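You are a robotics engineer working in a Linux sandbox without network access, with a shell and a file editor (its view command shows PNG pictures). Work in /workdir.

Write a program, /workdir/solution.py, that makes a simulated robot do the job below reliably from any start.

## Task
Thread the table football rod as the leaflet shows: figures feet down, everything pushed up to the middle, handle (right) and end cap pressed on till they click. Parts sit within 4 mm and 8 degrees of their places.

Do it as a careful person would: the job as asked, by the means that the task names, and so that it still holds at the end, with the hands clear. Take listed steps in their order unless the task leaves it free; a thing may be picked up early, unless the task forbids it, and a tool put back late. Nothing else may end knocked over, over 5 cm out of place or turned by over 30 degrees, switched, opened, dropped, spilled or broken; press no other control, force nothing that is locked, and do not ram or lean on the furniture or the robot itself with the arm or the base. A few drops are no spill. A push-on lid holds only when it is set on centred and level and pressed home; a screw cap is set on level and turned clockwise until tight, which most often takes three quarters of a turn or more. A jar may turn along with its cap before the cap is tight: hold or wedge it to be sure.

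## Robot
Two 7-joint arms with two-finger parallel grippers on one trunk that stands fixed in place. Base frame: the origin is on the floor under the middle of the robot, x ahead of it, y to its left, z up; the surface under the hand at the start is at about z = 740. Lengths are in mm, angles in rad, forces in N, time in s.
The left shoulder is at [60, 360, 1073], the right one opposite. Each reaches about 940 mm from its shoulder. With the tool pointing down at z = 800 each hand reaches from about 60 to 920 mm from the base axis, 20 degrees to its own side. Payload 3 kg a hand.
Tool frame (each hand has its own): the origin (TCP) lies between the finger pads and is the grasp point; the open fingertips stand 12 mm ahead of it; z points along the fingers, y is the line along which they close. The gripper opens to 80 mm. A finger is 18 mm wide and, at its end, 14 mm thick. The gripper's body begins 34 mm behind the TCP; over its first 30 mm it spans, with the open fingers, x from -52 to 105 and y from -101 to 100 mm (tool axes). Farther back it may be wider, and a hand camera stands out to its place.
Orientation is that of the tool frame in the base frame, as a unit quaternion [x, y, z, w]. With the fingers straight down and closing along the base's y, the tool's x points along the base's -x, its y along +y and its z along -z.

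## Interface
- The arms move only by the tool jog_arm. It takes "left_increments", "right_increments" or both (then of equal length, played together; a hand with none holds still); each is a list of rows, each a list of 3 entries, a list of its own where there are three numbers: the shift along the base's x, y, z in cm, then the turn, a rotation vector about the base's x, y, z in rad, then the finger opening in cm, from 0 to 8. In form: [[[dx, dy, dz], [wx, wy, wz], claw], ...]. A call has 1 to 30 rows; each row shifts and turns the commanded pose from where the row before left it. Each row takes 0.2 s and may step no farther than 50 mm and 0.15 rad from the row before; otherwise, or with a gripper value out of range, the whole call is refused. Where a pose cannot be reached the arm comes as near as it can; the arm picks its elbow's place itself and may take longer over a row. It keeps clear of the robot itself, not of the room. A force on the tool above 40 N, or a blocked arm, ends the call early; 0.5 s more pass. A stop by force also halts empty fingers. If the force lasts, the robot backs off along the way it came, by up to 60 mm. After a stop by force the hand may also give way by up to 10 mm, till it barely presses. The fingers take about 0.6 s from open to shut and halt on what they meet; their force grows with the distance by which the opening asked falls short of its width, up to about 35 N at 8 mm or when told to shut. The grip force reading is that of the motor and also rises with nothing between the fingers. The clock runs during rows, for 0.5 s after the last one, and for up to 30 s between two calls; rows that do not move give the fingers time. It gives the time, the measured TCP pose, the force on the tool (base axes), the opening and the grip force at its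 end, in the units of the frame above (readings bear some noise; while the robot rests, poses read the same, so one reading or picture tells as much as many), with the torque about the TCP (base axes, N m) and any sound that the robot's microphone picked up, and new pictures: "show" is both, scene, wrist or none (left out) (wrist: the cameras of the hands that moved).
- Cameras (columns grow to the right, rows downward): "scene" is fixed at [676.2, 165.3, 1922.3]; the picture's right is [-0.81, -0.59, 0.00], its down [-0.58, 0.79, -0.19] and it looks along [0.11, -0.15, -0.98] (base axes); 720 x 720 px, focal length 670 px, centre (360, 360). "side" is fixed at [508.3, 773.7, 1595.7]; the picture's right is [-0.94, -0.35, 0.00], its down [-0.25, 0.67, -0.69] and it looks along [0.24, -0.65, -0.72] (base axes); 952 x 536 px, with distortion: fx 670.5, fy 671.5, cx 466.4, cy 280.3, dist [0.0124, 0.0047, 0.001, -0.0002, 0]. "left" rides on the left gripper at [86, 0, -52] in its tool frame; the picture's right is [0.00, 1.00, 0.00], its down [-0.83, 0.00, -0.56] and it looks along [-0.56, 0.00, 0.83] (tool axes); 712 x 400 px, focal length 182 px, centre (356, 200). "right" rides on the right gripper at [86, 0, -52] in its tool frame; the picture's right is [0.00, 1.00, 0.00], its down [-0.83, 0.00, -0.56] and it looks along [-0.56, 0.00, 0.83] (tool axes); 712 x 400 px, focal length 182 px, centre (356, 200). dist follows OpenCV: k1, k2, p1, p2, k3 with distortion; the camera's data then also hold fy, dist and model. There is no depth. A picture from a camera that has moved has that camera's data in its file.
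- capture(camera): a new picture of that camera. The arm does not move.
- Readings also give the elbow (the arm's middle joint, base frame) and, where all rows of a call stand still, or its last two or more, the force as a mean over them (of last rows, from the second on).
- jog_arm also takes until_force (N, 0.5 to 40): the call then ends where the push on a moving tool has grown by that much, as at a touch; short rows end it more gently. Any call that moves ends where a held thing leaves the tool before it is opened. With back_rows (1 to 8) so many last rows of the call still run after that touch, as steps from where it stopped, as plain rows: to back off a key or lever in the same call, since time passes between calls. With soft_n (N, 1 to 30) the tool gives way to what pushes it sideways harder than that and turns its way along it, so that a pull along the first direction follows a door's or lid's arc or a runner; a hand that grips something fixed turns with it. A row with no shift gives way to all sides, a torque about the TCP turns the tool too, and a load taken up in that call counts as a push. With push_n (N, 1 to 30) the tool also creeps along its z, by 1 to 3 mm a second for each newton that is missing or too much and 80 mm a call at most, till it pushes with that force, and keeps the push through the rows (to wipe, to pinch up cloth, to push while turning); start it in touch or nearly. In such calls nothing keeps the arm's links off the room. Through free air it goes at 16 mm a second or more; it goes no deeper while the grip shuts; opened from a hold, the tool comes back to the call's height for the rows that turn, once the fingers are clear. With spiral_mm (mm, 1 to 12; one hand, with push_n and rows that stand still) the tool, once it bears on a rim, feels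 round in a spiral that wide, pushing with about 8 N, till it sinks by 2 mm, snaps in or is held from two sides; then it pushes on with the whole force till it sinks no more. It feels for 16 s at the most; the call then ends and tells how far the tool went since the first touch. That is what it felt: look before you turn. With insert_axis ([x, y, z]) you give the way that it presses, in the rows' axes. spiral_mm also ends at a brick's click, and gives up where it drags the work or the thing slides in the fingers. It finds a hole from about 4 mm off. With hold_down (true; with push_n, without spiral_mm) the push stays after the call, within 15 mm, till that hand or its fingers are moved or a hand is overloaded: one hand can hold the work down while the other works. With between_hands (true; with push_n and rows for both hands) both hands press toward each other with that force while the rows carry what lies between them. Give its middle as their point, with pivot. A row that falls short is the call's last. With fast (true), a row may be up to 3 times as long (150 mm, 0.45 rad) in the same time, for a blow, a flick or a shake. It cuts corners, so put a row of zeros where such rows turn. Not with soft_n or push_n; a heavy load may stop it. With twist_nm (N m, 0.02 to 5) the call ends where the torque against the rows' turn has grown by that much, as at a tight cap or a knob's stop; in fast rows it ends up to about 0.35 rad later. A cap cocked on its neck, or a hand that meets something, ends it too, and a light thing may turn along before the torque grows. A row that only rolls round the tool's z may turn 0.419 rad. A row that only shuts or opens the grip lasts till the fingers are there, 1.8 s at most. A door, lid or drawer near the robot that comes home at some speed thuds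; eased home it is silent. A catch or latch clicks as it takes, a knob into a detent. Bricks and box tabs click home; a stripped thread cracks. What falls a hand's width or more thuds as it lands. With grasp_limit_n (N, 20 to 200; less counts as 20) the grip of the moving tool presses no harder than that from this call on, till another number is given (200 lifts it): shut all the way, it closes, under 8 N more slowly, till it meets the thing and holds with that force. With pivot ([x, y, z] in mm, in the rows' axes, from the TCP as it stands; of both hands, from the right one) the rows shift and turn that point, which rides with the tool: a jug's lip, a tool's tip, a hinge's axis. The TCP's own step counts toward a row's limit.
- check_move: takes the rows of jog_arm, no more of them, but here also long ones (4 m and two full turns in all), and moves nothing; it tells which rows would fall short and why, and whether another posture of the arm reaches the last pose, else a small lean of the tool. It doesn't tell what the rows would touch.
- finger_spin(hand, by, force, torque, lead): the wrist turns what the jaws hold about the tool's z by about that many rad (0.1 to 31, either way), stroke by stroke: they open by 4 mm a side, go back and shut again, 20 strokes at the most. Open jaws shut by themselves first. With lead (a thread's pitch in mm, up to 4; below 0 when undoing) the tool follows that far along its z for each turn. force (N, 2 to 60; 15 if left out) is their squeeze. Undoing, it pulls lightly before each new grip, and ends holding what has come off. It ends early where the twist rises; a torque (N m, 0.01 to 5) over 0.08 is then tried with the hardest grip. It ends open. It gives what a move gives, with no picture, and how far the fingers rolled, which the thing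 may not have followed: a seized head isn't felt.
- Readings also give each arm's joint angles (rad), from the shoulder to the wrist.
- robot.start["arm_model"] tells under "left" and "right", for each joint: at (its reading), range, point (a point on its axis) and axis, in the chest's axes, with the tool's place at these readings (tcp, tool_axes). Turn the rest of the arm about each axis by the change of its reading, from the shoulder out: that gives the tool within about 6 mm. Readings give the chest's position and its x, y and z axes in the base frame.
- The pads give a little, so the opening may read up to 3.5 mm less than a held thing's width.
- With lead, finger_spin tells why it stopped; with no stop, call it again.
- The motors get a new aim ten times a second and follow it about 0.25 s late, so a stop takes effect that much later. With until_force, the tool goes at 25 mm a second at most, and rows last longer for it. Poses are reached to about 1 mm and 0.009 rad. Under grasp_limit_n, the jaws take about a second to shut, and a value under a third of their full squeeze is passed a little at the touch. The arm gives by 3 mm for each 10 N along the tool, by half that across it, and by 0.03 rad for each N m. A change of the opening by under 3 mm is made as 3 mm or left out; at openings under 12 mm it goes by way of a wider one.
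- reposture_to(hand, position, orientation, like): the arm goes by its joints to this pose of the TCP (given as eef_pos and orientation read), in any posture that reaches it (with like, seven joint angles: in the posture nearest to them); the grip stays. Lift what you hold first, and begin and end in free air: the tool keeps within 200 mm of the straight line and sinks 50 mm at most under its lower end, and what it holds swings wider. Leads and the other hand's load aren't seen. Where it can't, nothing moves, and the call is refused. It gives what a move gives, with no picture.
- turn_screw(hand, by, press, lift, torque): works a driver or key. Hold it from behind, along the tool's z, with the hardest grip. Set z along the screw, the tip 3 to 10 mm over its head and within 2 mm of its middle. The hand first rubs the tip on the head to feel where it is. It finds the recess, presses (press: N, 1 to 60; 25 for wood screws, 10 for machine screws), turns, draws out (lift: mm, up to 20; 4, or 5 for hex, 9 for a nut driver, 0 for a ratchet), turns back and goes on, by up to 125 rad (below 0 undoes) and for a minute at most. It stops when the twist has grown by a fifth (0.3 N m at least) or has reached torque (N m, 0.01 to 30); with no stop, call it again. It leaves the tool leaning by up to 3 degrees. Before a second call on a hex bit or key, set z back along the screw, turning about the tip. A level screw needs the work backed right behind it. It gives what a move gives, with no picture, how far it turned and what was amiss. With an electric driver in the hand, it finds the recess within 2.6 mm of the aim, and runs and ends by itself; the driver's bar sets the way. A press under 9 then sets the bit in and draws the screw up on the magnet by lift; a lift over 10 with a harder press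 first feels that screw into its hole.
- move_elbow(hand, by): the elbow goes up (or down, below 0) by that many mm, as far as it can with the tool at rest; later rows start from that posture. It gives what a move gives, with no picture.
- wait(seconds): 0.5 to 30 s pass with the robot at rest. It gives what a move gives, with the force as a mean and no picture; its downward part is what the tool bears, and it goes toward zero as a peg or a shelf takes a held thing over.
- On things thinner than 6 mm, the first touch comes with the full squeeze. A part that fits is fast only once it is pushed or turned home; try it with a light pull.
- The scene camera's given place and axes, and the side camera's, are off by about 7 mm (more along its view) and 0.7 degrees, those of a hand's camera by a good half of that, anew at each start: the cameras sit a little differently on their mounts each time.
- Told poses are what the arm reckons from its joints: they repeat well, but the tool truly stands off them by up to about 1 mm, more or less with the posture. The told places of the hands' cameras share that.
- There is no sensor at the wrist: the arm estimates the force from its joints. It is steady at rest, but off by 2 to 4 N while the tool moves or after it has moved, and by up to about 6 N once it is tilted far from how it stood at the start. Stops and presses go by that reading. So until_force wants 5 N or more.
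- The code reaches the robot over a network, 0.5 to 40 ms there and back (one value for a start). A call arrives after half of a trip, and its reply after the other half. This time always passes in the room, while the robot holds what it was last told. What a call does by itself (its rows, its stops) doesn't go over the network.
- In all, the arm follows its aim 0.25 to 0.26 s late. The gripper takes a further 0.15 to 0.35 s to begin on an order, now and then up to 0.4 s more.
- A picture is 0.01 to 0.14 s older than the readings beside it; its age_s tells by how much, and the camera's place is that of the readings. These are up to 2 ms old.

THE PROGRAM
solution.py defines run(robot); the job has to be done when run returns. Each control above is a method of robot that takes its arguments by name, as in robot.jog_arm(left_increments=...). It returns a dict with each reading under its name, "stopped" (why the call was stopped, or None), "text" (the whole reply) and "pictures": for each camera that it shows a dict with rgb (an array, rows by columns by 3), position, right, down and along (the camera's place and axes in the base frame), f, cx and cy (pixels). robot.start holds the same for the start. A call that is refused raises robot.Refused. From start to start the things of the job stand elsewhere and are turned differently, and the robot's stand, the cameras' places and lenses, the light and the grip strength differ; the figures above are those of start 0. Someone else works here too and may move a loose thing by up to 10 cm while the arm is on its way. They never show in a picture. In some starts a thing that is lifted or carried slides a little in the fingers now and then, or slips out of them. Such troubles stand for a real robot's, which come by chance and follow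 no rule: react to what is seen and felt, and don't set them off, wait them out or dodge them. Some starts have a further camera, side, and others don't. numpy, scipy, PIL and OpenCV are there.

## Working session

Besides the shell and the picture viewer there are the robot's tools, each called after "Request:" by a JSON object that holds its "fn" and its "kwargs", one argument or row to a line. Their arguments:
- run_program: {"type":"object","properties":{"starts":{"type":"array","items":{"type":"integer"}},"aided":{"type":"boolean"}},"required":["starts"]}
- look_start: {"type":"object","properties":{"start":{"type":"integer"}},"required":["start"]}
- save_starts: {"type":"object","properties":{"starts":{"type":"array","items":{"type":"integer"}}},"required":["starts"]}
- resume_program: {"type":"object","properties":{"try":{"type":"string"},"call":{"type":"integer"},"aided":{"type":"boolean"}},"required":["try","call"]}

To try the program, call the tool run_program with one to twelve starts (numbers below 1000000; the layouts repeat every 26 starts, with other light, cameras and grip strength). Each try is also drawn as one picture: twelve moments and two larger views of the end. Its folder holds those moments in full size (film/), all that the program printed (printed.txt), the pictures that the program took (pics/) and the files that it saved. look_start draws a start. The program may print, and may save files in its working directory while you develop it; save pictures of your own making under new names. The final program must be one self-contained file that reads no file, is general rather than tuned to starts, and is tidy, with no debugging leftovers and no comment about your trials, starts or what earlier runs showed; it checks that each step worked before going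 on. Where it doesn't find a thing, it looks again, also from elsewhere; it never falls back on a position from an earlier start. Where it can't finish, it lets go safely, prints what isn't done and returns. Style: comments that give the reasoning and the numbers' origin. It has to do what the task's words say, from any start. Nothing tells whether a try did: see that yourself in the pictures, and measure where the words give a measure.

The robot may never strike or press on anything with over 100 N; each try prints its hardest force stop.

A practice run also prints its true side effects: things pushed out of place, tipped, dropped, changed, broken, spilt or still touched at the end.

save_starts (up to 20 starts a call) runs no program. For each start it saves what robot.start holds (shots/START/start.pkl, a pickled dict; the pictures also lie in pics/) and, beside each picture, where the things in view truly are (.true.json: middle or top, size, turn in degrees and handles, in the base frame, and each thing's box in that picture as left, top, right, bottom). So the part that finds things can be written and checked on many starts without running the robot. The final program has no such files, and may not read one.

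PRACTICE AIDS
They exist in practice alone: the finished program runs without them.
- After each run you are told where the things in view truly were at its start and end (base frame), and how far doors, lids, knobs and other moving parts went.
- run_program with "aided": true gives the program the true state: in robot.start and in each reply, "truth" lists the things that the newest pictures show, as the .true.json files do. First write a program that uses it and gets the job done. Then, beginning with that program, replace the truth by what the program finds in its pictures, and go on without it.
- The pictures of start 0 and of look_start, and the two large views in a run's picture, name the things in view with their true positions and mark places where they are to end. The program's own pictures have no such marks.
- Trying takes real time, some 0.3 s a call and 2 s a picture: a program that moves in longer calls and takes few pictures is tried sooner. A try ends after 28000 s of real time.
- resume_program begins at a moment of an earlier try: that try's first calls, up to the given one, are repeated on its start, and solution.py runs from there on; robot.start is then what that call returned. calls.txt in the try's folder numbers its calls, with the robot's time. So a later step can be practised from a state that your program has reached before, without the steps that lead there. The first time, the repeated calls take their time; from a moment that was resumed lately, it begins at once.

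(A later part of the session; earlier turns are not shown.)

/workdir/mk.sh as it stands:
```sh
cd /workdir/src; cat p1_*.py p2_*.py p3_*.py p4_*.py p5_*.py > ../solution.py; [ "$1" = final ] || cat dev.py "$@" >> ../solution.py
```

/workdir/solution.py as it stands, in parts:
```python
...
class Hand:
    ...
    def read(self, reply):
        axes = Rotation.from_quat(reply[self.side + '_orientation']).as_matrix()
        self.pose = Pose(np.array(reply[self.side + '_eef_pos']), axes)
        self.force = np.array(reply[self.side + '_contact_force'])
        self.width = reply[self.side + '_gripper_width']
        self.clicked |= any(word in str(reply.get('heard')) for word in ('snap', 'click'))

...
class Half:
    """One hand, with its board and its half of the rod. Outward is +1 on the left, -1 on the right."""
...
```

```bash
cd /workdir && cat src/p1_shapes.py src/p3_hand.py
```

```text
"""Threads the table football rod as the leaflet shows: right half first, then the left.

Each hand serves its own half. It finds the stand, the rod and the parts' board with its own
camera, feels for the rod's tip, and then takes one part after the other: look, grip, look at
the part in the fingers, thread, push home. Lengths are in mm, forces in N.
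"""
import re
from collections import namedtuple
from contextlib import suppress
from itertools import islice

import cv2
import numpy as np
from scipy.ndimage import map_coordinates
from scipy.spatial import ConvexHull
from scipy.spatial.distance import cdist
from scipy.spatial.transform import Rotation


class Trouble(Exception):
    """A step did not work."""


class Jolt(Trouble):
    """The arm stopped at its force limit, which even a light touch on a hard thing can set off."""


class Stuck(Trouble):
    """Trying again would not help."""


# ---------------------------------------------------------------- geometry

X, Y, UP = SAME = np.eye(3)


def unit(vector):
    return vector / np.linalg.norm(vector)


def level(vector):
    return vector * [1, 1, 0]


def turn(axis, degrees):
    return Rotation.from_rotvec(np.radians(degrees) * np.asarray(axis)).as_matrix()


def turn_between(first, second):
    """The rotation vector (base axes) that takes one set of axes to the other."""
    return Rotation.from_matrix(second @ first.T).as_rotvec()


def degrees_between(first, second):
    return np.degrees(np.linalg.norm(turn_between(first, second)))


def turn_onto(first, second):
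    """The least turn that takes one direction to the other."""
    return Rotation.align_vectors([second], [first])[0].as_matrix()


def upright(direction):
    """Axes (as columns) with x level along the direction and z up."""
    x = unit(level(direction))
    return np.column_stack([x, np.cross(UP, x), UP])


def downward(direction, pitch=0):
    """Tool axes with the fingers down and the camera on the side of the direction.

    A positive pitch lowers the camera's side of the hand.
    """
    return upright(direction) * [1, -1, -1] @ turn(Y, -pitch)


class Pose(namedtuple('Pose', 'at axes')):
    """A frame: its origin, and its axes as columns."""

    def place(self, points):
        return np.asarray(points) @ self.axes.T + self.at

    def local(self, points):
        return (np.asarray(points) - self.at) @ self.axes

    def times(self, inner):
        return Pose(self.place(inner.at), self.axes @ inner.axes)

    def inverse(self):
        return Pose(-self.at @ self.axes, self.axes.T)

    def shifted(self, shift):
        return Pose(self.at + shift, self.axes)

    def slid(self, x, y, degrees, z=0):
        """Moved and turned over the table."""
        return Pose(self.at + [x, y, z], turn(UP, degrees) @ self.axes)

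    def swung(self, point, axes):
        """Turned about a point."""
        return Pose(point + axes @ (self.at - point), axes @ self.axes)

    def towards(self, other, share):
        swing = Rotation.from_rotvec(share * turn_between(self.axes, other.axes)).as_matrix()
        return Pose(self.at + share * (other.at - self.at), swing @ self.axes)

    def steps_to(self, other, step, turning):
        """The poses on the way to the other, at most step mm and turning degrees apart."""
        count = int(np.ceil(max(np.linalg.norm(other.at - self.at) / step,
                                degrees_between(self.axes, other.axes) / turning, 1)))
        return [self.towards(other, index / count) for index in range(1, count + 1)]

    def at_height(self, height):
        return Pose(level(self.at) + height * UP, self.axes)

    def back(self, distance):
        """A tool drawn back along its fingers."""
        return self.shifted(-distance * self.axes[:, 2])


def climb(score, scales, start=None, rounds=5):
    """Maximise by pattern search. The steps begin at the given scales and halve with each round."""
    steps = np.diag(np.array(scales, float))[np.nonzero(scales)]
    best = np.zeros(len(scales)) if start is None else np.array(start, float)
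    top = score(best)
    for _ in range(rounds):
        for _ in range(15):
            before = best
            for step in [*steps, *-steps, None]:
                trial = 2 * best - before if step is None else best + step
                value = score(trial)
                if value > top:
                    best, top = trial, value
            if best is before:
                break
        steps = steps / 2
    return best, top


def grid(*ranges):
    return np.stack(np.meshgrid(*ranges), -1).reshape(-1, len(ranges))


# ---------------------------------------------------------------- the things of the job
# Sizes are those of the things themselves, measured in pictures and between the fingers.
# A shape is a list of convex solids, each given by its corners.

def lathe(*profile):
    """A solid of revolution about x, from (x, radius) pairs."""
    angles = np.linspace(0, 2 * np.pi, 20, endpoint=False)
    return np.array([(x, r * np.cos(a), r * np.sin(a)) for x, r in profile for a in angles])


def box(xs, ys, zs):
    return grid(xs, ys, zs).astype(float)


def sphere(radius):
    return lathe(*[(radius * np.cos(a), radius * np.sin(a)) for a in np.linspace(.2, np.pi - .2, 7)])


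# A part's frame lies in the middle of its bore, x along the bore and away from the rod's
# middle, z towards a figure's head. "hold" is where along x the pads take it.
Kind = namedtuple('Kind', 'name colour length width hold shape')

HEAD = 22       # middle of a figure's head above its bore
FOOT = 72       # a figure's sole below its bore
FIGURE = Kind('figure', 'red', 24, 26, 0, [
    lathe((-12, 13), (12, 13)),
    lathe((-9.5, 3), (-6, 7.5), (0, 9.5), (6, 7.5), (9.5, 3)) + HEAD * UP,
    box((-11, 11), (-10, 10), (-32, 0)),
    box((-8.5, 8.5), (-6, 6), (-60, -32)),
    box((-9.5, 9.5), (-7, 7), (-FOOT, -60))])
# Held near its inner end, the tube goes on far enough to guide itself before the hand has to.
TUBE = Kind('tube', 'black', 116, 21, -35, [lathe((-58, 10.5), (58, 10.5))])
WASHER = Kind('washer', 'white', 5, 31, 0, [lathe((-2.5, 15.5), (2.5, 15.5))])
SPRING = Kind('spring', 'steel', 40, 21, 0, [lathe((-20, 10.5), (20, 10.5))])
BUMPER = Kind('bumper', 'black', 22, 29, 0, [lathe((-11, 14.5), (11, 14.5))])
# The pads barely fit between the bearing's flanges, so they take the outer flange.
BEARING = Kind('bearing', 'yellow', 30, 35, 12, [
    lathe((-15, 17.5), (-10, 17.5)), lathe((-10, 13), (10, 13)), lathe((10, 17.5), (15, 17.5))])
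HANDLE = Kind('handle', 'black', 110, 31, 0, [lathe((-55, 15.5), (45, 16), (55, 11))])
CAP = Kind('cap', 'red', 29, 23.3, 5, [lathe((-14.5, 11.7), (10.5, 11.7), (14.5, 9))])
BORE = 14.8
DEPTH = {'handle': 65, 'cap': 20}     # how far the rod goes into the two closed parts
# The game's ball lies in a dish, which has to be left alone.
BALL = Kind('ball', 'white', 35, 35, 0, [sphere(17.5)])
DISH = [lathe((0, 42), (42, 42)) @ turn(Y, 90)]

TABLE = 740
TABLE_HALF = 615    # the table's ends, from the rod's middle
TABLE_EDGE = 262    # its near edge, from the rod
BOARD_TOP = TABLE + 8
# A board's frame lies in its middle, on its top, x along it and away from the rod's middle.
BOARD_HALF = np.array([173.5, 66])
BOARD = [box((-173.5, 173.5), (-66, 66), (-8, 0))]
# The leaflet's order from the middle outward, with each part's cradle: along the board, and
# across it towards the rod. The handle or the cap follows, from the last cradle.
ORDER = [(FIGURE, -150.5, 39), (TUBE, -105.5, -37), (FIGURE, -90.5, 39), (WASHER, -35.5, 39),
         (SPRING, 9.5, -37), (WASHER, 11.5, 39), (BUMPER, 77.5, -37), (BEARING, 139.5, -37)]
LAST_CRADLE = (109.5, 39)


def cradle_shape(kind):
    """What stands up from the board round a part: a socket, a slot or two rails."""
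    if kind is FIGURE:
        return [box((-14, 14), (-12, 12), (0, 12))]
    if kind is WASHER:
        return [box((-6.5, 6.5), (-14, 14), (0, 9))]
    return [box((-kind.length / 2, kind.length / 2), (y - 2, y + 2), (0, 4)) for y in (-12.5, 12.5)]


def middle_of(kind):
    corners = np.vstack(kind.shape)
    return (corners.min(0) + corners.max(0)) / 2


def resting_poses(kind):
    """The ways in which a part comes to rest on a level support, its usual way first."""
    if kind is FIGURE:      # on its feet, on its back, on its side
        return [Pose(FOOT * UP, SAME), Pose(13 * UP, turn(X, 85)), Pose(12 * UP, turn(Y, 90))]
    ends = () if kind.length > 50 else (-90, 90) if kind is CAP else (-90,)
    return [Pose(kind.width / 2 * UP, SAME)] + [Pose(kind.length / 2 * UP, turn(Y, end)) for end in ends]


# The stand's frame lies on the table under the rod's middle, x along the rod.
ROD_HEIGHT = 114.5
ROD_RADIUS = 7
ROD_HALF = 400
COLLAR = 58     # from the middle to the face that the first figure rests on
HALF_ROD = [lathe((COLLAR, ROD_RADIUS), (ROD_HALF, ROD_RADIUS))]
STAND = [box((-50, 50), (-55, 55), (0, 8)), box((-18, 18), (-14, 14), (8, 97)),
         box((-26, 26), (-28, 28), (97, 131))]


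# ---------------------------------------------------------------- moving

TIPS = 12.4     # fingertips ahead of the TCP
PAD = 9         # half a finger's width


def hand_boxes(opening, spare=5):
    """The hand as boxes (low corner, high corner) in the tool's frame.

    All but the fingers are made larger by spare, since they must never touch anything.
    """
    gap = opening / 2
    boxes = [((-26, -100, -120), (26, 100, -34)),       # body
             ((-52, -22, -95), (105, 22, -34)),         # camera and its counterpart
             ((-55, -55, -255), (55, 55, -130))]        # wrist
    boxes = [(np.subtract(low, spare), np.add(high, spare)) for low, high in boxes]
    for side in -1, 1:
        for thick, front, rear in (14, TIPS, -8), (26, -8, -34):
            ys = sorted([side * gap, side * (gap + thick)])
            boxes.append(((-PAD, ys[0], rear), (PAD, ys[1], front)))
    return boxes


class Hand:
    """One arm with its gripper and camera."""

    def __init__(self, robot, side):
        self.robot, self.side = robot, side
        self.casts = [camera_cast(robot.start['pictures'][side])]
        self.mount = None
        self.clicked = False
        self.first_posture = robot.start[side + '_joint angles']
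        self.read(robot.start)
        self.aim, self.opening = self.pose, self.width      # what the arm was last told

    def read(self, reply):
        axes = Rotation.from_quat(reply[self.side + '_orientation']).as_matrix()
        self.pose = Pose(np.array(reply[self.side + '_eef_pos']), axes)
        self.force = np.array(reply[self.side + '_contact_force'])
        self.width = reply[self.side + '_gripper_width']
        self.clicked |= any(word in str(reply.get('heard')) for word in ('snap', 'click'))

    def rows(self, poses):
        claw = float(np.clip(self.opening / 10, 0, 8))
        return {self.side + '_increments': [
            [list((end.at - start.at) / 10), list(turn_between(start.axes, end.axes)), claw]
            for start, end in zip(poses, poses[1:])]}

    def move(self, *way, step=40, turning=8, wait=0, corner=1, rest=0, **options):
        """Go through the poses in straight lines. True if until_force ended the move.

        A row goes step mm and turning degrees at most. Wait, corner and rest count the still rows
        at the start, at each pose on the way (the lagging arm would cut it) and at the end.
        """
        poses = [self.aim] * (1 + wait)
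        for index, goal in enumerate(way, 1):
            poses += poses[-1].steps_to(goal, step, turning) + [goal] * (rest if index == len(way) else corner)
        for first in range(0, len(poses) - 1, 30):
            batch = poses[first:first + 31]
            reply = self.robot.jog_arm(**self.rows(batch), **options)
            self.read(reply)
            stopped = reply['stopped']
            if not stopped:
                self.aim = batch[-1]
            elif 'as much as was asked' in stopped:
                # The arm's aim is then on the line, as far on as the tool got.
                shift = batch[-1].at - batch[0].at
                share = (self.pose.at - batch[0].at) @ shift / max(shift @ shift, 1e-6)
                self.aim = batch[0].towards(batch[-1], share)
                return True
            else:
                self.aim = self.pose
                raise (Jolt if 'passed its limit' in stopped else Trouble)(stopped)
        return False

    def touch(self, goal, force, step=4):
        """Go towards the pose until something stays in the way. True if something did.

        The force estimate jumps now and then, so a stop counts when a second try gets no farther.
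        """
        last = None
        for _ in range(12):
            with suppress(Jolt):
                if not self.move(goal, step=step, until_force=force):
                    return False
            if last is not None and np.linalg.norm(self.pose.at - last) < 1:
                break
            last = self.pose.at
        return True

    def grip(self, opening, **options):
        self.opening = opening
        try:
            self.move(self.aim, rest=2, **options)
        except Jolt:    # which halts the fingers too
            self.move(self.aim, rest=2, **options)

    def settle(self):
        """At rest in free air: count further moves from where the tool really is."""
        self.aim = self.pose

    def relax(self):
        """In contact: aim at where the tool really is, so that it stops pushing."""
        self.move(self.pose, step=5)

    def reaches(self, *way, slack=0):
        """Whether the arm can follow the poses, with its fingers or wrist at most slack mm off."""
        try:
            text = self.robot.check_move(**self.rows([self.aim, *way]))['text']
        except self.robot.Refused:
            return False
        errors = re.findall(r'short by ([\d.]+) mm and ([\d.]+) rad', text)
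        worst = max([float(mm) + 150 * float(rad) for mm, rad in errors], default=np.inf)
        return 'short' not in text or worst < slack

    def reposture(self, pose):
        """Go to the pose by the joints, into a posture like the one that the arm began in."""
        try:
            self.read(self.robot.reposture_to(
                hand=self.side, position=list(pose.at), like=self.first_posture,
                orientation=list(Rotation.from_matrix(pose.axes).as_quat())))
        except self.robot.Refused as refusal:
            raise Trouble('the arm cannot change its posture') from refusal
        self.settle()

    def look(self):
        """A picture from the hand at rest. The first must be taken with the fingers open and empty."""
        picture = self.robot.capture(camera=self.side)['pictures'][self.side]
        if self.mount is None:
            self.mount = camera_mount(picture, self.pose, self.width)
        self.casts.append(camera_cast(picture))
        return View(picture, self.pose.place(self.mount), np.median(self.casts, axis=0))


# ---------------------------------------------------------------- what is where

def cloud(shape):
    """Points about 6 mm apart that fill the shape."""
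    points = []
    for solid in shape:
        inner = grid(*[np.linspace(low, high, 2 * int((high - low) / 12) + 3)
                       for low, high in zip(solid.min(0), solid.max(0))])
        faces = ConvexHull(solid).equations
        points += [solid, inner[(inner @ faces[:, :3].T + faces[:, 3] < .3).all(1)]]
    return np.vstack(points)


def clearance(tool, boxes, points):
    """The least distance from boxes that ride on the tool to the points or to the table."""
    lows, highs = np.array(boxes, float).transpose(1, 0, 2)
    up = tool.axes[2]
    least = tool.at[2] + np.minimum(lows * up, highs * up).sum(1).min() - TABLE
    local = tool.local(points)
    local = local[((local > lows.min(0) - 30) & (local < highs.max(0) + 30)).all(1)][:, None]
    if len(local):
        gaps = np.maximum(np.maximum(lows - local, local - highs), 0)
        least = min(least, np.sqrt((gaps ** 2).sum(2).min()))
    return least


class Part:
    """Its state is 'cradle', 'loose' (lying elsewhere), 'lost', 'held', 'rod' or 'home'."""

    def __init__(self, kind, cradle, seat):
        self.kind = kind
        self.cradle = cradle        # its pose on the board
        self.seat = seat            # distance of its inner face from the rod's middle when home
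        self.state, self.pose = 'cradle', None
        self.views = []             # the picture from above that it was last found in
        self.tried = []             # the tool's poses in all grips on it so far
        self.on_tip = False         # whether, if lost, it may be on the rod
        self.cloud = cloud(kind.shape)


class Room:
    """All that the hands have to keep clear of."""

    def __init__(self):
        self.stand = self.rod = self.dish = None
        self.halves = []
        self.rod_shape = [lathe((-ROD_HALF, ROD_RADIUS), (ROD_HALF, ROD_RADIUS)),
                          lathe((-COLLAR, 11), (COLLAR, 11))]
        self.clouds = {'rod': cloud(self.rod_shape), 'stand': cloud(STAND), 'dish': cloud(DISH)}

    def parts(self, without=None):
        """The parts whose place is known, outside the hands."""
        return [part for half in self.halves for part in half.parts
                if part.pose and part.state not in ('held', 'lost') and part is not without]

    def obstacles(self, without=None):
        points = [np.zeros((0, 3))]
        points += [getattr(self, name).place(cloud) for name, cloud in self.clouds.items() if getattr(self, name)]
        points += [half.board.place(half.board_cloud) for half in self.halves if half.board]
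        points += [part.pose.place(part.cloud) for part in self.parts(without)]
        if self.rod:
            # The leaflets lean back at 52 degrees, from 55 mm behind the rod or behind a stray part.
            foot = max([55] + [20 - self.rod.local(part.pose.at)[1] for part in self.parts()])
            points.append(self.stand.place(grid(np.arange(-600, 600, 10), np.arange(0, 280, 10))
                                           @ [X, [0, -.62, .79]] - foot * Y))
        return np.vstack(points)

    def solids(self, without=None):
        """The known things that could be taken for a part in a picture."""
        things = [(self.rod, self.rod_shape), (self.stand, STAND), (self.dish, [BALL.shape[0] + 22 * UP])]
        things += [(part.pose, part.kind.shape) for part in self.parts(without)]
        return [pose.place(solid) for pose, shape in things if pose for solid in shape]

    def on_table(self, points, margin=0):
        """Whether points lie over the table, up to where the arms' reach ends behind the rod."""
        along, near = np.moveaxis(self.rod.local(points), -1, 0)[:2]
        return (abs(along) < TABLE_HALF - margin) & (near < TABLE_EDGE - margin) & (near > -120)

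    def support(self, point):
        """The height of the table or board under the point."""
        over = any((abs(half.board.local(point)[:2]) < BOARD_HALF).all() for half in self.halves if half.board)
        return BOARD_TOP if over else TABLE
```

```bash
cd /workdir && cat src/p2_vision.py src/p4_grips.py
```

```text
# ---------------------------------------------------------------- seeing

class View:
    """A hand camera's picture, with one map per colour: +1 where it is, -1 where it is not."""

    def __init__(self, picture, position, cast):
        self.position = position
        self.axes = np.array([picture['right'], picture['down'], picture['along']])
        self.focal = picture['f']
        self.middle = np.array([picture['cx'], picture['cy']])
        self.size = np.array(picture['rgb'].shape[1::-1])
        # Log ratios of the channels hardly change with the light. Less the camera's cast they
        # are about (0, 0) for grey, (.37, .31) for the table and (.22, .36) for a board.
        light, warm, yellow = self.split(picture['rgb'])
        warm, yellow = warm - cast[0], yellow - cast[1]
        self.channels = light, 2 * warm, 2 * yellow
        grey = (.33 - abs(warm) - abs(yellow)) / .15
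        maps = {'red': (warm - yellow - .27) / .12,
                'yellow': np.minimum((yellow - warm - .3) / .12, warm / .1 + 1),
                'green': (-warm - .2) / .1}
        wood = (np.max([grey, *maps.values()], axis=0) < -.5).astype(np.float32)
        # A grey thing is black or white by comparison with the wood round it.
        share = cv2.blur(wood, (81, 81))
        shade = light - (cv2.blur(light * wood, (81, 81)) + .01 * light.mean()) / (share + .01)
        rough = np.sqrt(cv2.blur((light - cv2.blur(light, (5, 5))) ** 2, (3, 3)))
        maps['black'] = np.minimum(grey + .5, (.8 - shade) / .3)
        maps['white'] = np.minimum(grey + .5, shade / .2 + .5)
        maps['steel'] = np.minimum(cv2.blur(np.clip(grey, -1, 1), (5, 5)) + .8, rough / .04 - 1.5)
        self.maps = {name: np.clip(values, -1, 1) for name, values in maps.items()}
        # A board is yellower than the table, which is most of the wood in a wide view.
        tan = cv2.GaussianBlur(yellow - 1.2 * warm, (0, 0), .8)
        table = np.percentile(tan[wood > 0], 30) if wood.any() else 0
        self.maps['board'] = np.clip((tan - table - .12) / .06, -1, 1) * wood

    @staticmethod
    def split(rgb):
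        logs = np.log(cv2.GaussianBlur(rgb.astype(np.float32), (0, 0), .6) + 6)
        return logs[..., 1], logs[..., 0] - logs[..., 1], logs[..., 1] - logs[..., 2]

    def project(self, points):
        seen = (points - self.position) @ self.axes.T
        return self.middle + self.focal * seen[..., :2] / np.maximum(seen[..., 2:], 5)

    def on_plane(self, pixels, height):
        """The points at this height that the pixels show."""
        rays = (pixels - self.middle) / self.focal @ self.axes[:2] + self.axes[2]
        return self.position + rays * (height - self.position[2]) / np.minimum(rays[..., 2:], -1e-3)

    def hide(self, solids):
        """Make the picture say nothing about the colour of what lies behind these solids."""
        for solid in solids:
            if ((solid - self.position) @ self.axes[2]).min() > 5:
                outline = cv2.convexHull(np.round(self.project(solid) - .5).astype(np.int32))
                for values in self.maps.values():
                    cv2.fillConvexPoly(values, outline, 0)
                    cv2.polylines(values, [outline], True, 0, 3)

    @staticmethod
    def sample(image, pixels):
        return map_coordinates(image, [pixels[..., 1] - .5, pixels[..., 0] - .5], order=1)

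    def cover(self, shape, pose, colour):
        """The colour's sum over the shape's silhouette, and that silhouette's area in pixels."""
        solids = [self.project(pose.place(solid)) for solid in shape]
        corners = np.vstack(solids)
        low = np.clip(np.floor(corners.min(0)).astype(int), 0, self.size - 1)
        high = np.clip(np.ceil(corners.max(0)).astype(int), low + 1, self.size)
        mask = np.zeros((high - low)[::-1] * 4, np.uint8)      # four times finer than the pixels
        for solid in solids:
            outline = cv2.convexHull(np.round((solid - low) * 64 - 8).astype(np.int32))
            cv2.fillConvexPoly(mask, outline, 255, cv2.LINE_8, 4)
        mask = cv2.resize(mask, tuple(high - low), interpolation=cv2.INTER_AREA) / np.float32(255)
        return (mask * self.maps[colour][low[1]:high[1], low[0]:high[0]]).sum(), mask.sum() + 1e-3

    def outline(self, shape, pose):
        """How sharply the picture changes across the solids' outlines, from 0 to 1."""
        points, normals, lengths = [], [], []
        for solid in shape:
            corners = cv2.convexHull(self.project(pose.place(solid)).astype(np.float32))[:, 0]
            sides = np.roll(corners, -1, 0) - corners
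            length = np.linalg.norm(sides, axis=1) + 1e-6
            count = np.clip(np.ceil(length / 3), 1, 40).astype(int)
            side = np.repeat(np.arange(len(sides)), count)
            share = (np.arange(len(side)) - (np.cumsum(count) - count)[side] + .5) / count[side]
            points.append(corners[side] + share[:, None] * sides[side])
            normals.append((sides[:, ::-1] * [1, -1] / length[:, None])[side])
            lengths.append((length / count)[side])
        points, normals = np.vstack(points), np.vstack(normals)
        pairs = np.stack([points + normals, points - normals])
        inside = ((pairs > 1) & (pairs < self.size - 1)).all(axis=(0, 2))
        step = np.linalg.norm([np.diff(self.sample(c, pairs), axis=0)[0] for c in self.channels], axis=0)
        return np.average(inside * step / (step + .3), weights=np.concatenate(lengths))


def camera_cast(picture):
    """The colour cast, read off the gripper's grey body in the picture's last rows."""
    return [np.median(channel[-8:, 200:-200]) for channel in View.split(picture['rgb'])[1:]]


def camera_mount(picture, tool, opening):
    """Where the camera truly sits in the tool's frame; its told place is several mm off.

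    The dark pads meet the bright fingers along known edges: 9 mm behind the pad's face, from
    z = -3.5 to 12 and x = -9 to 9. The right place is the one that lays these on their picture.
    """
    view = View(picture, np.array(picture['position']), (0, 0))
    share = np.linspace(.12, .88, 12)[:, None]
    edge = np.vstack([[9, 0, 12] - share * [0, 0, 15.5], [9, 0, -3.5] - share * [18, 0, 0]])

    def brightness(errors, depth):
        points = np.vstack([edge + side * (opening / 2 + depth) * Y for side in (-1, 1)])
        return view.sample(view.channels[0], view.project(tool.place(points) - errors[:, None]))

    best = np.zeros(3)
    for reach, step, across in (14, 1, 1), (1.6, .4, .7), (.4, .1, .7):
        # The error is larger along the view, where it also shows less.
        errors = best + grid(*[np.arange(-reach, reach + step / 2, step)] * 3) * [1, 1, 1.7] @ view.axes
        contrast = brightness(errors, 9 + across) - brightness(errors, 9 - across)
        best = errors[np.clip(contrast, -.2, .8).mean(1).argmax()]
    return tool.local(view.position + best)


def find_stand(view):
    """The stand's pose with x to the left, or None. It is the green thing of the right shape."""
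    _, _, stats, middles = cv2.connectedComponentsWithStats((view.maps['green'] > 0).astype(np.uint8))
    best, top = None, .5
    for index in 1 + np.argsort(-stats[1:, cv2.CC_STAT_AREA])[:4]:
        guess = Pose(view.on_plane(middles[index], TABLE + 60) - 60 * UP, upright(Y))
        change, _ = climb(lambda c: view.cover(STAND, guess.slid(*c), 'green')[0], (12, 12, 8))
        total, area = view.cover(STAND, guess.slid(*change), 'green')
        match = total / max(area, stats[index, cv2.CC_STAT_AREA], 500)
        if match > top:
            best, top = guess.slid(*change), match
    return best


def find_rod(view, stand):
    """The rod's frame with x to the left, or None: a sharp, shiny line through the stand's head."""
    shape = HALF_ROD + [-HALF_ROD[0]]
    guess = stand.shifted(ROD_HEIGHT * UP)

    def score(change):
        pose = guess.slid(change[0], 0, change[1])
        total, area = view.cover(shape, pose, 'steel')
        return view.outline(shape, pose) + .2 * total / area

    start = max(grid((-6., 0, 6), np.arange(-25, 25, .7)), key=score)
    change, top = climb(score, (2, .3), start)
    return guess.slid(change[0], 0, change[1]) if top > .4 else None


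def find_board(view, rod):
    """The pose of the board on the rod frame's side of the stand, or None."""
    cell, best, top = 4, None, 0
    steps = np.arange(-400, 400, cell)
    points = np.stack([*np.meshgrid(steps, steps), np.zeros((len(steps),) * 2)], -1)
    middle = level(rod.place([200, 0, 0])) - 100 * X + BOARD_TOP * UP
    inner, outer = [tuple((2 * BOARD_HALF + rim).astype(int) // cell) for rim in (0, 30)]
    for degrees in range(-45, 46, 3):
        frame = Pose(middle, turn(UP, degrees) @ upright(rod.axes[:, 0]))
        places = frame.place(points)
        flat = view.sample(view.maps['board'], view.project(places))
        # Board colour inside and table all round, so that two boards in line are kept apart.
        match = (2 * cv2.boxFilter(flat, -1, inner, normalize=False)
                 - cv2.boxFilter(flat, -1, outer, normalize=False))
        match[rod.local(places)[..., 0] < 40] = 0
        if match.max() > top:
            best, top = Pose(places.reshape(-1, 3)[match.argmax()], frame.axes), match.max()
    if best is None:
        return None
    change, _ = climb(lambda c: view.cover(BOARD, best.slid(*c), 'board')[0], (3, 3, 1))
    total, area = view.cover(BOARD, best.slid(*change), 'board')
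    return best.slid(*change) if total > .35 * area else None


def edges(view, kind, pose):
    """A part's shape with the circles of the end face that the camera sees."""
    side = np.sign(pose.local(view.position)[0])
    if kind is BALL or (kind.name in DEPTH and side > 0):
        return kind.shape
    face = side * kind.length / 2
    return kind.shape + [lathe((face, BORE / 2)), lathe((face, kind.width / 2))]


def looks_right(view, kind, pose):
    """Whether the picture shows the part in this pose.

    Where a part is, its outline's sharpness is about .6 and its colour's share about .8; bare
    wood gives .2 and -1. A washer has less colour, for its bore and for the shade on its face.
    """
    total, area = view.cover(kind.shape, pose, kind.colour)
    return view.outline(kind.shape, pose) > .4 and total / area > (-.2 if kind is WASHER else .25)


def likeness(view, kind, pose, area):
    """How well the picture shows the part in this pose, where it should fill that many pixels."""
    total, own = view.cover(kind.shape, pose, kind.colour)
    score = total / max(area, own) + view.outline(kind.shape, pose)
    # The bore's rim counts as far as it faces the camera. It tells which way a part is turned.
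    facing = unit(pose.local(view.position))[0]
    if kind is not BALL and (facing < 0 or kind.name not in DEPTH):
        rim = lathe((np.sign(facing) * kind.length / 2, BORE / 2))
        score += .6 * abs(facing) * (view.outline([rim], pose) - .3)
    return score


def fit_resting(views, kind, guess, scales):
    """Slide a part over its support till it lies on its pictures. Scales: x, y and degrees."""
    areas = [view.cover(kind.shape, guess, kind.colour)[1] for view in views]

    def score(change):
        pose = guess.slid(*change)
        return sum(view.cover(kind.shape, pose, kind.colour)[0] / area + view.outline(kind.shape, pose)
                   for view, area in zip(views, areas))

    return guess.slid(*climb(score, scales)[0])


def sightings(view, kind, room, ways):
    """Patches of the part's colour, the likeliest first: (score, poses that would explain it)."""
    pixels = np.stack(np.meshgrid(*map(np.arange, view.size)), -1) + .5
    mask = (cv2.blur(view.maps[kind.colour], (3, 3)) > 0) & room.on_table(view.on_plane(pixels, TABLE + 10))
    mask = cv2.morphologyEx(mask.astype(np.uint8), cv2.MORPH_CLOSE, np.ones((3, 3)))
    _, _, stats, middles = cv2.connectedComponentsWithStats(mask)
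    middle, found = middle_of(kind), []
    for index in 1 + np.argsort(-stats[1:, cv2.CC_STAT_AREA])[:8]:
        size, options = stats[index, cv2.CC_STAT_AREA], []
        for way in ways:
            rise = way.place(middle)[2]
            support = room.support(view.on_plane(middles[index], TABLE + 4 + rise))
            point = view.on_plane(middles[index], support + rise)
            start = Pose(point - way.axes @ middle, way.axes)
            area = view.cover(kind.shape, start, kind.colour)[1]
            if not .15 < size / area < 8:
                continue

            def score(pose):
                return likeness(view, kind, pose, size)

            # Ends that differ still look much alike, and so do a standing figure's front and side.
            twins = (0, 180) if kind.name in DEPTH or kind is FIGURE else (0,)
            if kind is FIGURE and way.axes[2, 2] > .9:
                twins = (0, 90)
            best = max((start.swung(point, turn(UP, yaw)) for yaw in range(0, 180, 15)), key=score)
            for yaw in twins:
                guess = best.swung(point, turn(UP, yaw))
                change, top = climb(lambda c: score(guess.slid(*c)), (4, 4, 8), rounds=4)
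                options.append((top, guess.slid(*change)))
        if options:
            options.sort(key=lambda option: -option[0])
            found.append((options[0][0], [pose for _, pose in options]))
    return sorted(found, key=lambda sighting: -sighting[0])


def fit_loose(views, kind, guesses):
    """A fallen part's pose from several pictures. It may be propped on a cradle or a board's edge."""
    areas = [np.median([view.cover(kind.shape, guess, kind.colour)[1] for guess in guesses]) for view in views]
    corners = np.vstack(kind.shape)

    def moved(guess, change):
        middle, along = guess.place(middle_of(kind)), min(guess.axes.T[[0, 2]], key=lambda axis: abs(axis[2]))
        tilt = Rotation.from_rotvec(upright(along)[:, :2] @ np.radians(change[4:])).as_matrix()
        pose = guess.swung(middle, turn(UP, change[3]) @ tilt)
        # A tilt keeps the lowest point on the support, and a rise keeps the place in the first picture.
        rise = change[2] + guess.place(corners)[:, 2].min() - pose.place(corners)[:, 2].min()
        sight = views[0].position - middle
        return pose.shifted(level(change[:3]) + rise * sight / sight[2])

    def fit(guess, start, scale, rounds):
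        def score(change):
            # Lying flat is likelier, so a tilt or a rise has to show clearly.
            doubt = .004 * abs(change[2]) + .002 * np.linalg.norm(change[4:])
            pose = moved(guess, change)
            return np.mean([likeness(view, kind, pose, area) for view, area in zip(views, areas)]) - doubt
        return *climb(score, scale * np.array([1, 1, 1, 3, 4, 4]), start, rounds), guess

    starts = [(0, 0, 0, 0, *tilt) for tilt in ((0, 0), (0, 18), (0, -18), (30, 0), (-30, 0))]
    rough = sorted((fit(guess, start, 4, 2) for guess in guesses for start in starts), key=lambda r: -r[1])
    change, top, guess = max((fit(guess, change, 2, 3) for change, _, guess in rough[:3]), key=lambda r: r[1])
    return moved(guess, change), top


def fit_held_figure(view, tool, guess):
    """A held figure's pose. It can only have moved in the pads' plane: two shifts and a turn."""
    shape = edges(view, FIGURE, guess)
    down = unit(tool.axes[2, [0, 2]]) * -1

    def moved(change):
        along, across = change[1] * down, change[0] * down[::-1] * [1, -1]
        shift = tool.axes[:, [0, 2]] @ (along + across)
        return guess.swung(tool.at, turn(tool.axes[:, 1], change[2])).shifted(shift)

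    area = view.cover(FIGURE.shape, guess, 'red')[1]

    def colour(change):
        return view.cover(FIGURE.shape, moved(change), 'red')[0] / area

    def outline(change):
        # Small moves are likelier, which settles what a single view leaves open.
        return view.outline(shape, moved(change)) - .01 * np.linalg.norm(change / [2, 8, 4])

    # The colour finds it from afar. Shade takes the colour away, so the outline has the last word.
    starts = sorted(grid((-8., 0, 8), np.arange(-4, 37, 4), np.arange(-30, 31, 10)), key=colour)[-3:]
    starts = [climb(lambda c: colour(c) + outline(c), (2, 2, 4), start)[0] for start in starts]
    changes = [climb(outline, (1, 1, 2), start)[0] for start in [np.zeros(3), *starts]]
    return moved(max(changes, key=lambda c: outline(c) + .2 * colour(c)))


# ---------------------------------------------------------------- ways to take a part

WIDE = downward(-X)     # the camera on the robot's side of the hand sees the table's whole width
HOVER = 62              # from this far behind its grip a part is seen well ahead of the fingers
GAP = 10                # between a carried part and the rod's tip
FLIP = np.diag([1., -1, -1])
PAD_MIDDLE = 4.5        # ahead of the TCP

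# The tool's pose, the part's pose once the pads have lined it up, the width between the pads,
# the opening to come with, and a cost: the degrees by which it all strays from an easy grip.
Grip = namedtuple('Grip', 'tool part width opening cost')


def heading(axes):
    """Degrees by which the wrist is turned from WIDE. It turns about 130 either way."""
    return np.degrees(np.arctan2(axes[0, 1], axes[1, 1]))


def holds(kind, pose):
    """Where pads can close on a resting part: (point, normal of the two faces, width, cost)."""
    bore = pose.axes[:, 0]
    across = [unit(np.cross(UP, bore))] if abs(bore[2]) < .98 else [
        unit(np.cross(turn(UP, degrees) @ X, bore)) for degrees in range(0, 180, 15)]
    if kind is FIGURE:
        # By hub or chest from front and back, or by its sides far enough from the bore to pass the rod.
        front = pose.axes[:, 1]
        places = [(0 * UP, front, 26, 0), (-22 * UP, front, 20, 15), (-25 * UP, bore, 22, 0), (-46 * UP, bore, 17, 25)]
    elif abs(bore[2]) > .7:         # standing on an end: near the top
        top = np.sign(bore[2]) * (kind.hold if kind is BEARING else max(kind.length / 2 - 9, 0))
        places = [(top * X, normal, kind.width, 0) for normal in across]
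    elif kind.length > 50:
        places = [(along * X, *across, kind.width, abs(along - kind.hold) / 4) for along in (-35, -15, 0, 15, 35)]
    else:                           # across, or else by its ends, or else from rim to rim
        alongs = {kind.hold, -kind.hold} if kind is BEARING else [kind.hold]
        places = [(along * X, *across, kind.width, 0) for along in alongs] + [(0 * X, bore, kind.length, 10)]
        for degrees in 22, 45, 68, -22, -45, -68:
            span = abs(turn(UP, degrees)[0, :2]) @ [kind.width, kind.length]
            places.append((0 * X, turn(UP, degrees) @ across[0], span, 35))
    return [(pose.place(point), side * normal, width, cost + 40 * abs(normal[2]))
            for point, normal, width, cost in places for side in (1, -1) if abs(normal[2]) < .72]


def lies_flat(kind, pose):
    """A washer on its face, which leaves the pads only its 5 mm rim."""
    return kind is WASHER and abs(pose.axes[2, 0]) > .7


def grips(part, pose):
    """All grips on the part resting in this pose, with level pads and the part in their middle."""
    kind = part.kind
    pitch_cost = 2 if lies_flat(kind, pose) else .5
    for point, normal, width, cost in holds(kind, pose):
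        # A part that is longer than the pads are wide may be taken askew, and they turn it.
        long = kind.length > 2 * PAD + 20 and abs(pose.axes[2, 0]) < .7 and width == kind.width
        for skew in (0, -20, 20, -40, 40) if long or kind is FIGURE else (0,):
            closing, angle = turn(UP, skew) @ unit(level(normal)), np.radians(abs(skew))
            lined_up = pose.swung(point, turn_onto(normal, closing))
            opening = width / np.cos(angle) + 2 * PAD * np.tan(angle) + 14 * abs(normal[2])
            for pitch, play in grid((0, 12, 18, 24, -12, -22, -32, -40), (16, 9)):
                tool = Pose(point, downward(np.cross(UP, closing), pitch)).back(PAD_MIDDLE)
                wrist = abs(heading(tool.axes))
                # A grip that has been tried on this spot has failed, so others come first.
                tries = sum(np.linalg.norm(tool.at - other.at) < 12 and degrees_between(tool.axes, other.axes) < 9
                            for other in part.tried)
                if wrist < 130:
                    strain = pitch_cost * abs(pitch) + 1.5 * abs(skew) + 16 - play + wrist / 30
                    yield Grip(tool, lined_up, width, opening + play, cost + strain + 30 * tries)


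def fitted(grip, points, own):
    """The grip with the fingers as deep as there is room, or None.

    Own are the part's points, which only the rest of the hand has to keep clear of.
    """
    boxes, down = hand_boxes(grip.opening, 1.5), -grip.tool.axes[2]
    # From the pads' middle to the lowest place of their front edge.
    lowest = np.array([np.clip(down[0] * 25, -PAD, PAD), 0, TIPS - PAD_MIDDLE])
    for share, margin in (0, 1.5), (.3, 1.5), (.5, 1.5), (.7, 1), (.87, 0):
        tool = grip.tool.shifted(grip.tool.axes @ lowest * -share)
        if clearance(tool, boxes, points) > margin and clearance(tool, boxes[:3], own) > 0:
            gaps = [clearance(tool.back(way), boxes, points) for way in (12, 25, 35, 45, HOVER)]
            return grip._replace(tool=tool) if min(gaps) > 1.5 and gaps[-1] > 6 else None
    return None


def seatings(kind, in_hand, outward):
    """How a held part may be turned on the rod, as (cost, its axes in the rod's frame).

    The hand must come from above or from beyond the tip, never from the rod's side of the part.
    """
    for flip in [SAME] if kind.name in DEPTH else [SAME, turn(UP, 180)]:
        tool = flip @ in_hand.axes.T
        back = -tool[:, 2]
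        pitch = np.degrees(np.arcsin(np.clip(back[0], -1, 1)))
        # A hand that lies along the rod has its camera on top instead of its wrist.
        top = tool[:, 0] if pitch > 80 else back
        if pitch > -25:
            for lean in 0, 20, 35, 50:
                axes = turn(X, np.degrees(np.arctan2(top[1], top[2])) - outward * lean) @ flip
                camera_inward = (axes @ in_hand.axes.T)[0, 0] < -.1 and pitch < 80
                if kind is not FIGURE or axes[2, 2] > -.75:     # feet up, it would not swing down
                    yield abs(pitch) / 2 + lean / 3 + 25 * camera_inward, axes
```

```bash
cd /workdir && cat src/dev.py src/dev_inject.py src/dev_skip.py; cat dev/ed.py dev/show.sh
```

```text
# ======== development logging
import pickle, sys, traceback
np.set_printoptions(precision=1, suppress=True, linewidth=200)
_T = {'t': 0, 'n': 0, 'truth': None}
def _f(x):
    if isinstance(x, Part): return x.kind.name
    if isinstance(x, Pose): return f'{x.at} x{np.round(x.axes[:,0]*100).astype(int)} z{np.round(x.axes[:,2]*100).astype(int)}'
    if isinstance(x, (float, np.floating)): return f'{x:.2f}'
    return str(x)
def _out(*a):
    with open('notes.txt', 'a') as f: print(f"[{_T['n']} {_T['t']:.0f}]", *map(_f, a), file=f)
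Half.note = lambda s, *w: _out(s.hand.side[0], *w)
_look = Hand.look
def _look2(s):
    v = _look(s)
    tag = sys._getframe(1).f_code.co_name
    if tag in ('overview',): tag = sys._getframe(2).f_code.co_name
    _T['k'] = _T.get('k', -1) + 1
    with open('log.pkl', 'ab') as f:
        pickle.dump(dict(tag=tag, pic=_T['pic'], p=s.pose.at, R=s.pose.axes, w=s.width, hand=s.side, part=_T.get('part') and _T['part'].kind.name, solids=[x.astype(np.float32) for x in _T['half'].room.solids()] if _T.get('half') else None, boards=[h.board and tuple(h.board) for h in _T['half'].room.halves] if _T.get('half') else None, truth=_T['truth'], pos=v.position, cast=np.median(s.casts, axis=0), n=_T['n']), f)
    _out('  pic', _T['k'], tag)
    if tag == 'look_down_on' and _T['truth'] and _T.get('part'):
        nm = _T['part'].kind.name
        _out('  TRUTH', [(x['centre'], x['yaw'], x['tilt']) for x in _T['truth'] if nm in x['name'] and np.linalg.norm(np.array(x['centre'][:2]) - v.position[:2]) < 140])
    return v
Hand.look = _look2
class _Spy:
    def __init__(s, r): s.r = r; s.start = r.start; s.Refused = r.Refused
    def __getattr__(s, name):
        def call(**k):
            o = _T['hook'](s.r, k) if name == 'jog_arm' and _T.get('hook') else getattr(s.r, name)(**k)
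            _T['n'] += 1; _T['t'] = o.get('time', _T['t'])
            if name == 'capture': _T['pic'] = o['pictures'][k['camera']]; _T['truth'] = o.get('truth')
            st = o.get('stopped')
            if st and 'as much as was asked' not in st or 'heard' in o: _out('  !!', sys._getframe(2).f_code.co_name, sys._getframe(3).f_code.co_name, st and st[:70], o.get('heard'))
            return o
        return call
def _wrap(name):
    f = getattr(Half, name)
    def g(s, *a, **k):
        try: r = f(s, *a, **k)
        except Trouble as e:
            _out('  TROUBLE in', name, repr(e)[:120]); raise
        _out(s.hand.side[0], name, 'rod', s.rod and s.rod.at, s.rod and np.degrees(np.arctan2(s.rod.axes[0,0], abs(s.rod.axes[1,0]))), 'board', s.board and s.board.at[:2], s.board and np.degrees(np.arctan2(s.board.axes[0,0], abs(s.board.axes[1,0]))))
        return r
    setattr(Half, name, g)
for _n in ('survey_room', 'survey_board', 'feel_rod'): _wrap(_n)
_fit0 = Half.fit
def _fit1(s, part):
    _T['part'] = part; _T['half'] = s
    _fit0(s, part)
Half.fit = _fit1
_run = run
def run(robot):
    _run(_Spy(robot))
# ---- development only: let go of a carried part at a random moment, to practise finding it again
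_P, _T0, _T1 = .5, .5, 5.
_close = Half.close
def _close2(s, part, grip):
    first = not hasattr(part, 'injected'); part.injected = True
    _close(s, part, grip)
    if 'rng' not in _T: _T['rng'] = np.random.default_rng(int(abs(s.hand.mount.sum()) * 1000))
    _T['hook'] = None
    if first and _T['rng'].random() < _P:
        left = [int(_T['rng'].uniform(_T0, _T1) / .2)]
        def hook(r, k):
            key = s.hand.side + '_increments'
            if not s.held or key not in k or k[key][0][2] > 0: _T['hook'] = None; return r.jog_arm(**k)
            rows = k[key]
            if left[0] >= len(rows):
                left[0] -= len(rows) + 2; left[0] = max(left[0], 0); return r.jog_arm(**k)
            _T['hook'] = None; n = left[0]
            rows = rows[:n] + [[a, b, min(8, (s.hand.width + 8) / 10)] for a, b, c in (rows[n:] + [[[0, 0, 0], [0, 0, 0], 0]] * 3)[:3]]
            o = dict(r.jog_arm(**{**k, key: rows[:30]}))
            _out('  DROP', part, 'row', n, o[s.hand.side + '_eef_pos'])
            o[s.hand.side + '_gripper_width'] = 0.; o['stopped'] = 'the held thing left the tool'
            return o
        _T['hook'] = hook
Half.close = _close2
_fit = Half.fit
def _fit2(s, part):
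    try: _fit(s, part)
    except Trouble as e:
        _out('  SKIP', part, repr(e)[:100]); print('SKIP', s.hand.side, part.kind.name, e); s.let_go()
        s.overview(720, 80 + s.outward * 330, 260)
        _out('  TRUTH', [(x['centre'], x['yaw'], x['tilt']) for x in _T['truth'] or [] if part.kind.name in x['name']])
        if part.state != 'loose': part.pose = None
        for q in s.parts[s.parts.index(part) + 1:-1]: q.seat -= part.kind.length
        s.skipped = getattr(s, 'skipped', []) + [part]
Half.fit = _fit2
_sor = Half.set_on_rod
def _sor2(s, part, *a):
    allp = s.parts; s.parts = [p for p in allp if p not in getattr(s, 'skipped', [])]
    try: _sor(s, part, *a)
    finally: s.parts = allp
Half.set_on_rod = _sor2
_plumb = Half.set_plumb
Half.set_plumb = lambda s, part: None if part in getattr(s, 'skipped', []) else _plumb(s, part)
def sub(path, old, new, count=1):
    s = open(path).read()
    assert s.count(old) >= 1, (path, old[:60])
    assert count != 1 or s.count(old) == 1, ('many', old[:60])
    open(path, 'w').write(s.replace(old, new))
def between(path, a, b, new):
    s = open(path).read(); i = s.index(a); j = s.index(b, i) if b else len(s)
    open(path, 'w').write(s[:i] + new + s[j:])
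P1, P2, P3, P4, P5 = ['/workdir/src/' + n for n in ('p1_shapes.py', 'p2_vision.py', 'p3_hand.py', 'p4_grips.py', 'p5_job.py')]
show () 
{ 
    echo "== $1";
    awk -v a=$2 -v b=$3 '{n=substr($1,2)+0} n>=a && n<=b' runs/*_start$1/notes.txt | grep -v "survey_board rod\| pic \|sighting\|!!" | awk '/TRUTH/{if($0 ~ /\[\]/) next; t=$0; sub(/.*TRUTH/,"",t); if(t==last) next; last=t} {print}' | sed 's/ \+/ /g; s/np.True_/T/g; s/np.False_/F/g; s/^\[\([0-9]*\) [0-9]*\] [rl]/\1/; s/\.0\([],]\)/\1/g' | cut -c1-${4:-140} | head -${5:-12}
}
```

```bash
cd /workdir && cat > src/dev_plumb.py <<'E'
Half.ASKEW = 1.2
E
sh mk.sh dev_skip.py dev_inject.py dev_plumb.py && python3 -c "import ast;ast.parse(open('solution.py').read())" && cat dev/drops.py
```

```text
import sys,glob,re,numpy as np
for run in sorted(glob.glob(f'/workdir/runs/{sys.argv[1]}*')):
    N=open(run+'/notes.txt').read().split('\n');ep=None;E=[]
    for l in N:
        m=re.match(r'\[(\d+) (\d+)\]\s+(.*)',l)
        if not m: continue
        n,t,s=m.groups()
        d=re.match(r'DROP (\w+) row \d+ \[(.*)\]',s);r=re.match(r'(\w) TROUBLE (\w+) (.*)',s)
        if (d or r) and ep is None: ep=dict(n=n,part=(d.group(1) if d else r.group(2)),at=np.round([float(x) for x in re.findall(r'-?[\d.]+',d.group(2))]).astype(int) if d else 'real',tr=[],land=None,plans=0)
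        if ep is None: continue
        if r: ep['tr'].append(re.sub(r"Trouble\(|'|the |stopped in row \d+ \(\w+ hand\): ",'',r.group(3))[:14])
        if ' plan ' in s: ep['plans']+=1
        c=re.match(r'\w close \w+ \[(.*?)\] x\[(.*?)\] z\[(.*?)\] (\S+) \[(.*)\]',s)
        if c and ep['land'] is None and c.group(5).count('True')*2>=c.group(5).count(',')+1: ep['land']=(np.round([float(x) for x in c.group(1).split()]).astype(int).tolist(),int(c.group(2).split()[2]))
        if re.match(r'\w (home|press) ',s) or (re.match(r'\w seen figure',s) and float(s.split()[-1])>.45 and float(s.split()[3])<160) or s.startswith('SKIP'):
            ep['out']='OK' if not s.startswith('SKIP') else 'FAIL '+s.split("'")[1][-14:];ep['m']=n;E.append(ep);ep=None
    for e in E:
        if len(sys.argv)>2 and not eval(sys.argv[2]): continue
        tr=e['tr'][1:];from collections import Counter
        print(run[-3:],f"{e['n']}-{e['m']}",e['part'],str(e['at']).replace('  ',' '),'->',e['land'],e['out'],e['plans'] or '',dict(Counter(tr)) or '')
```

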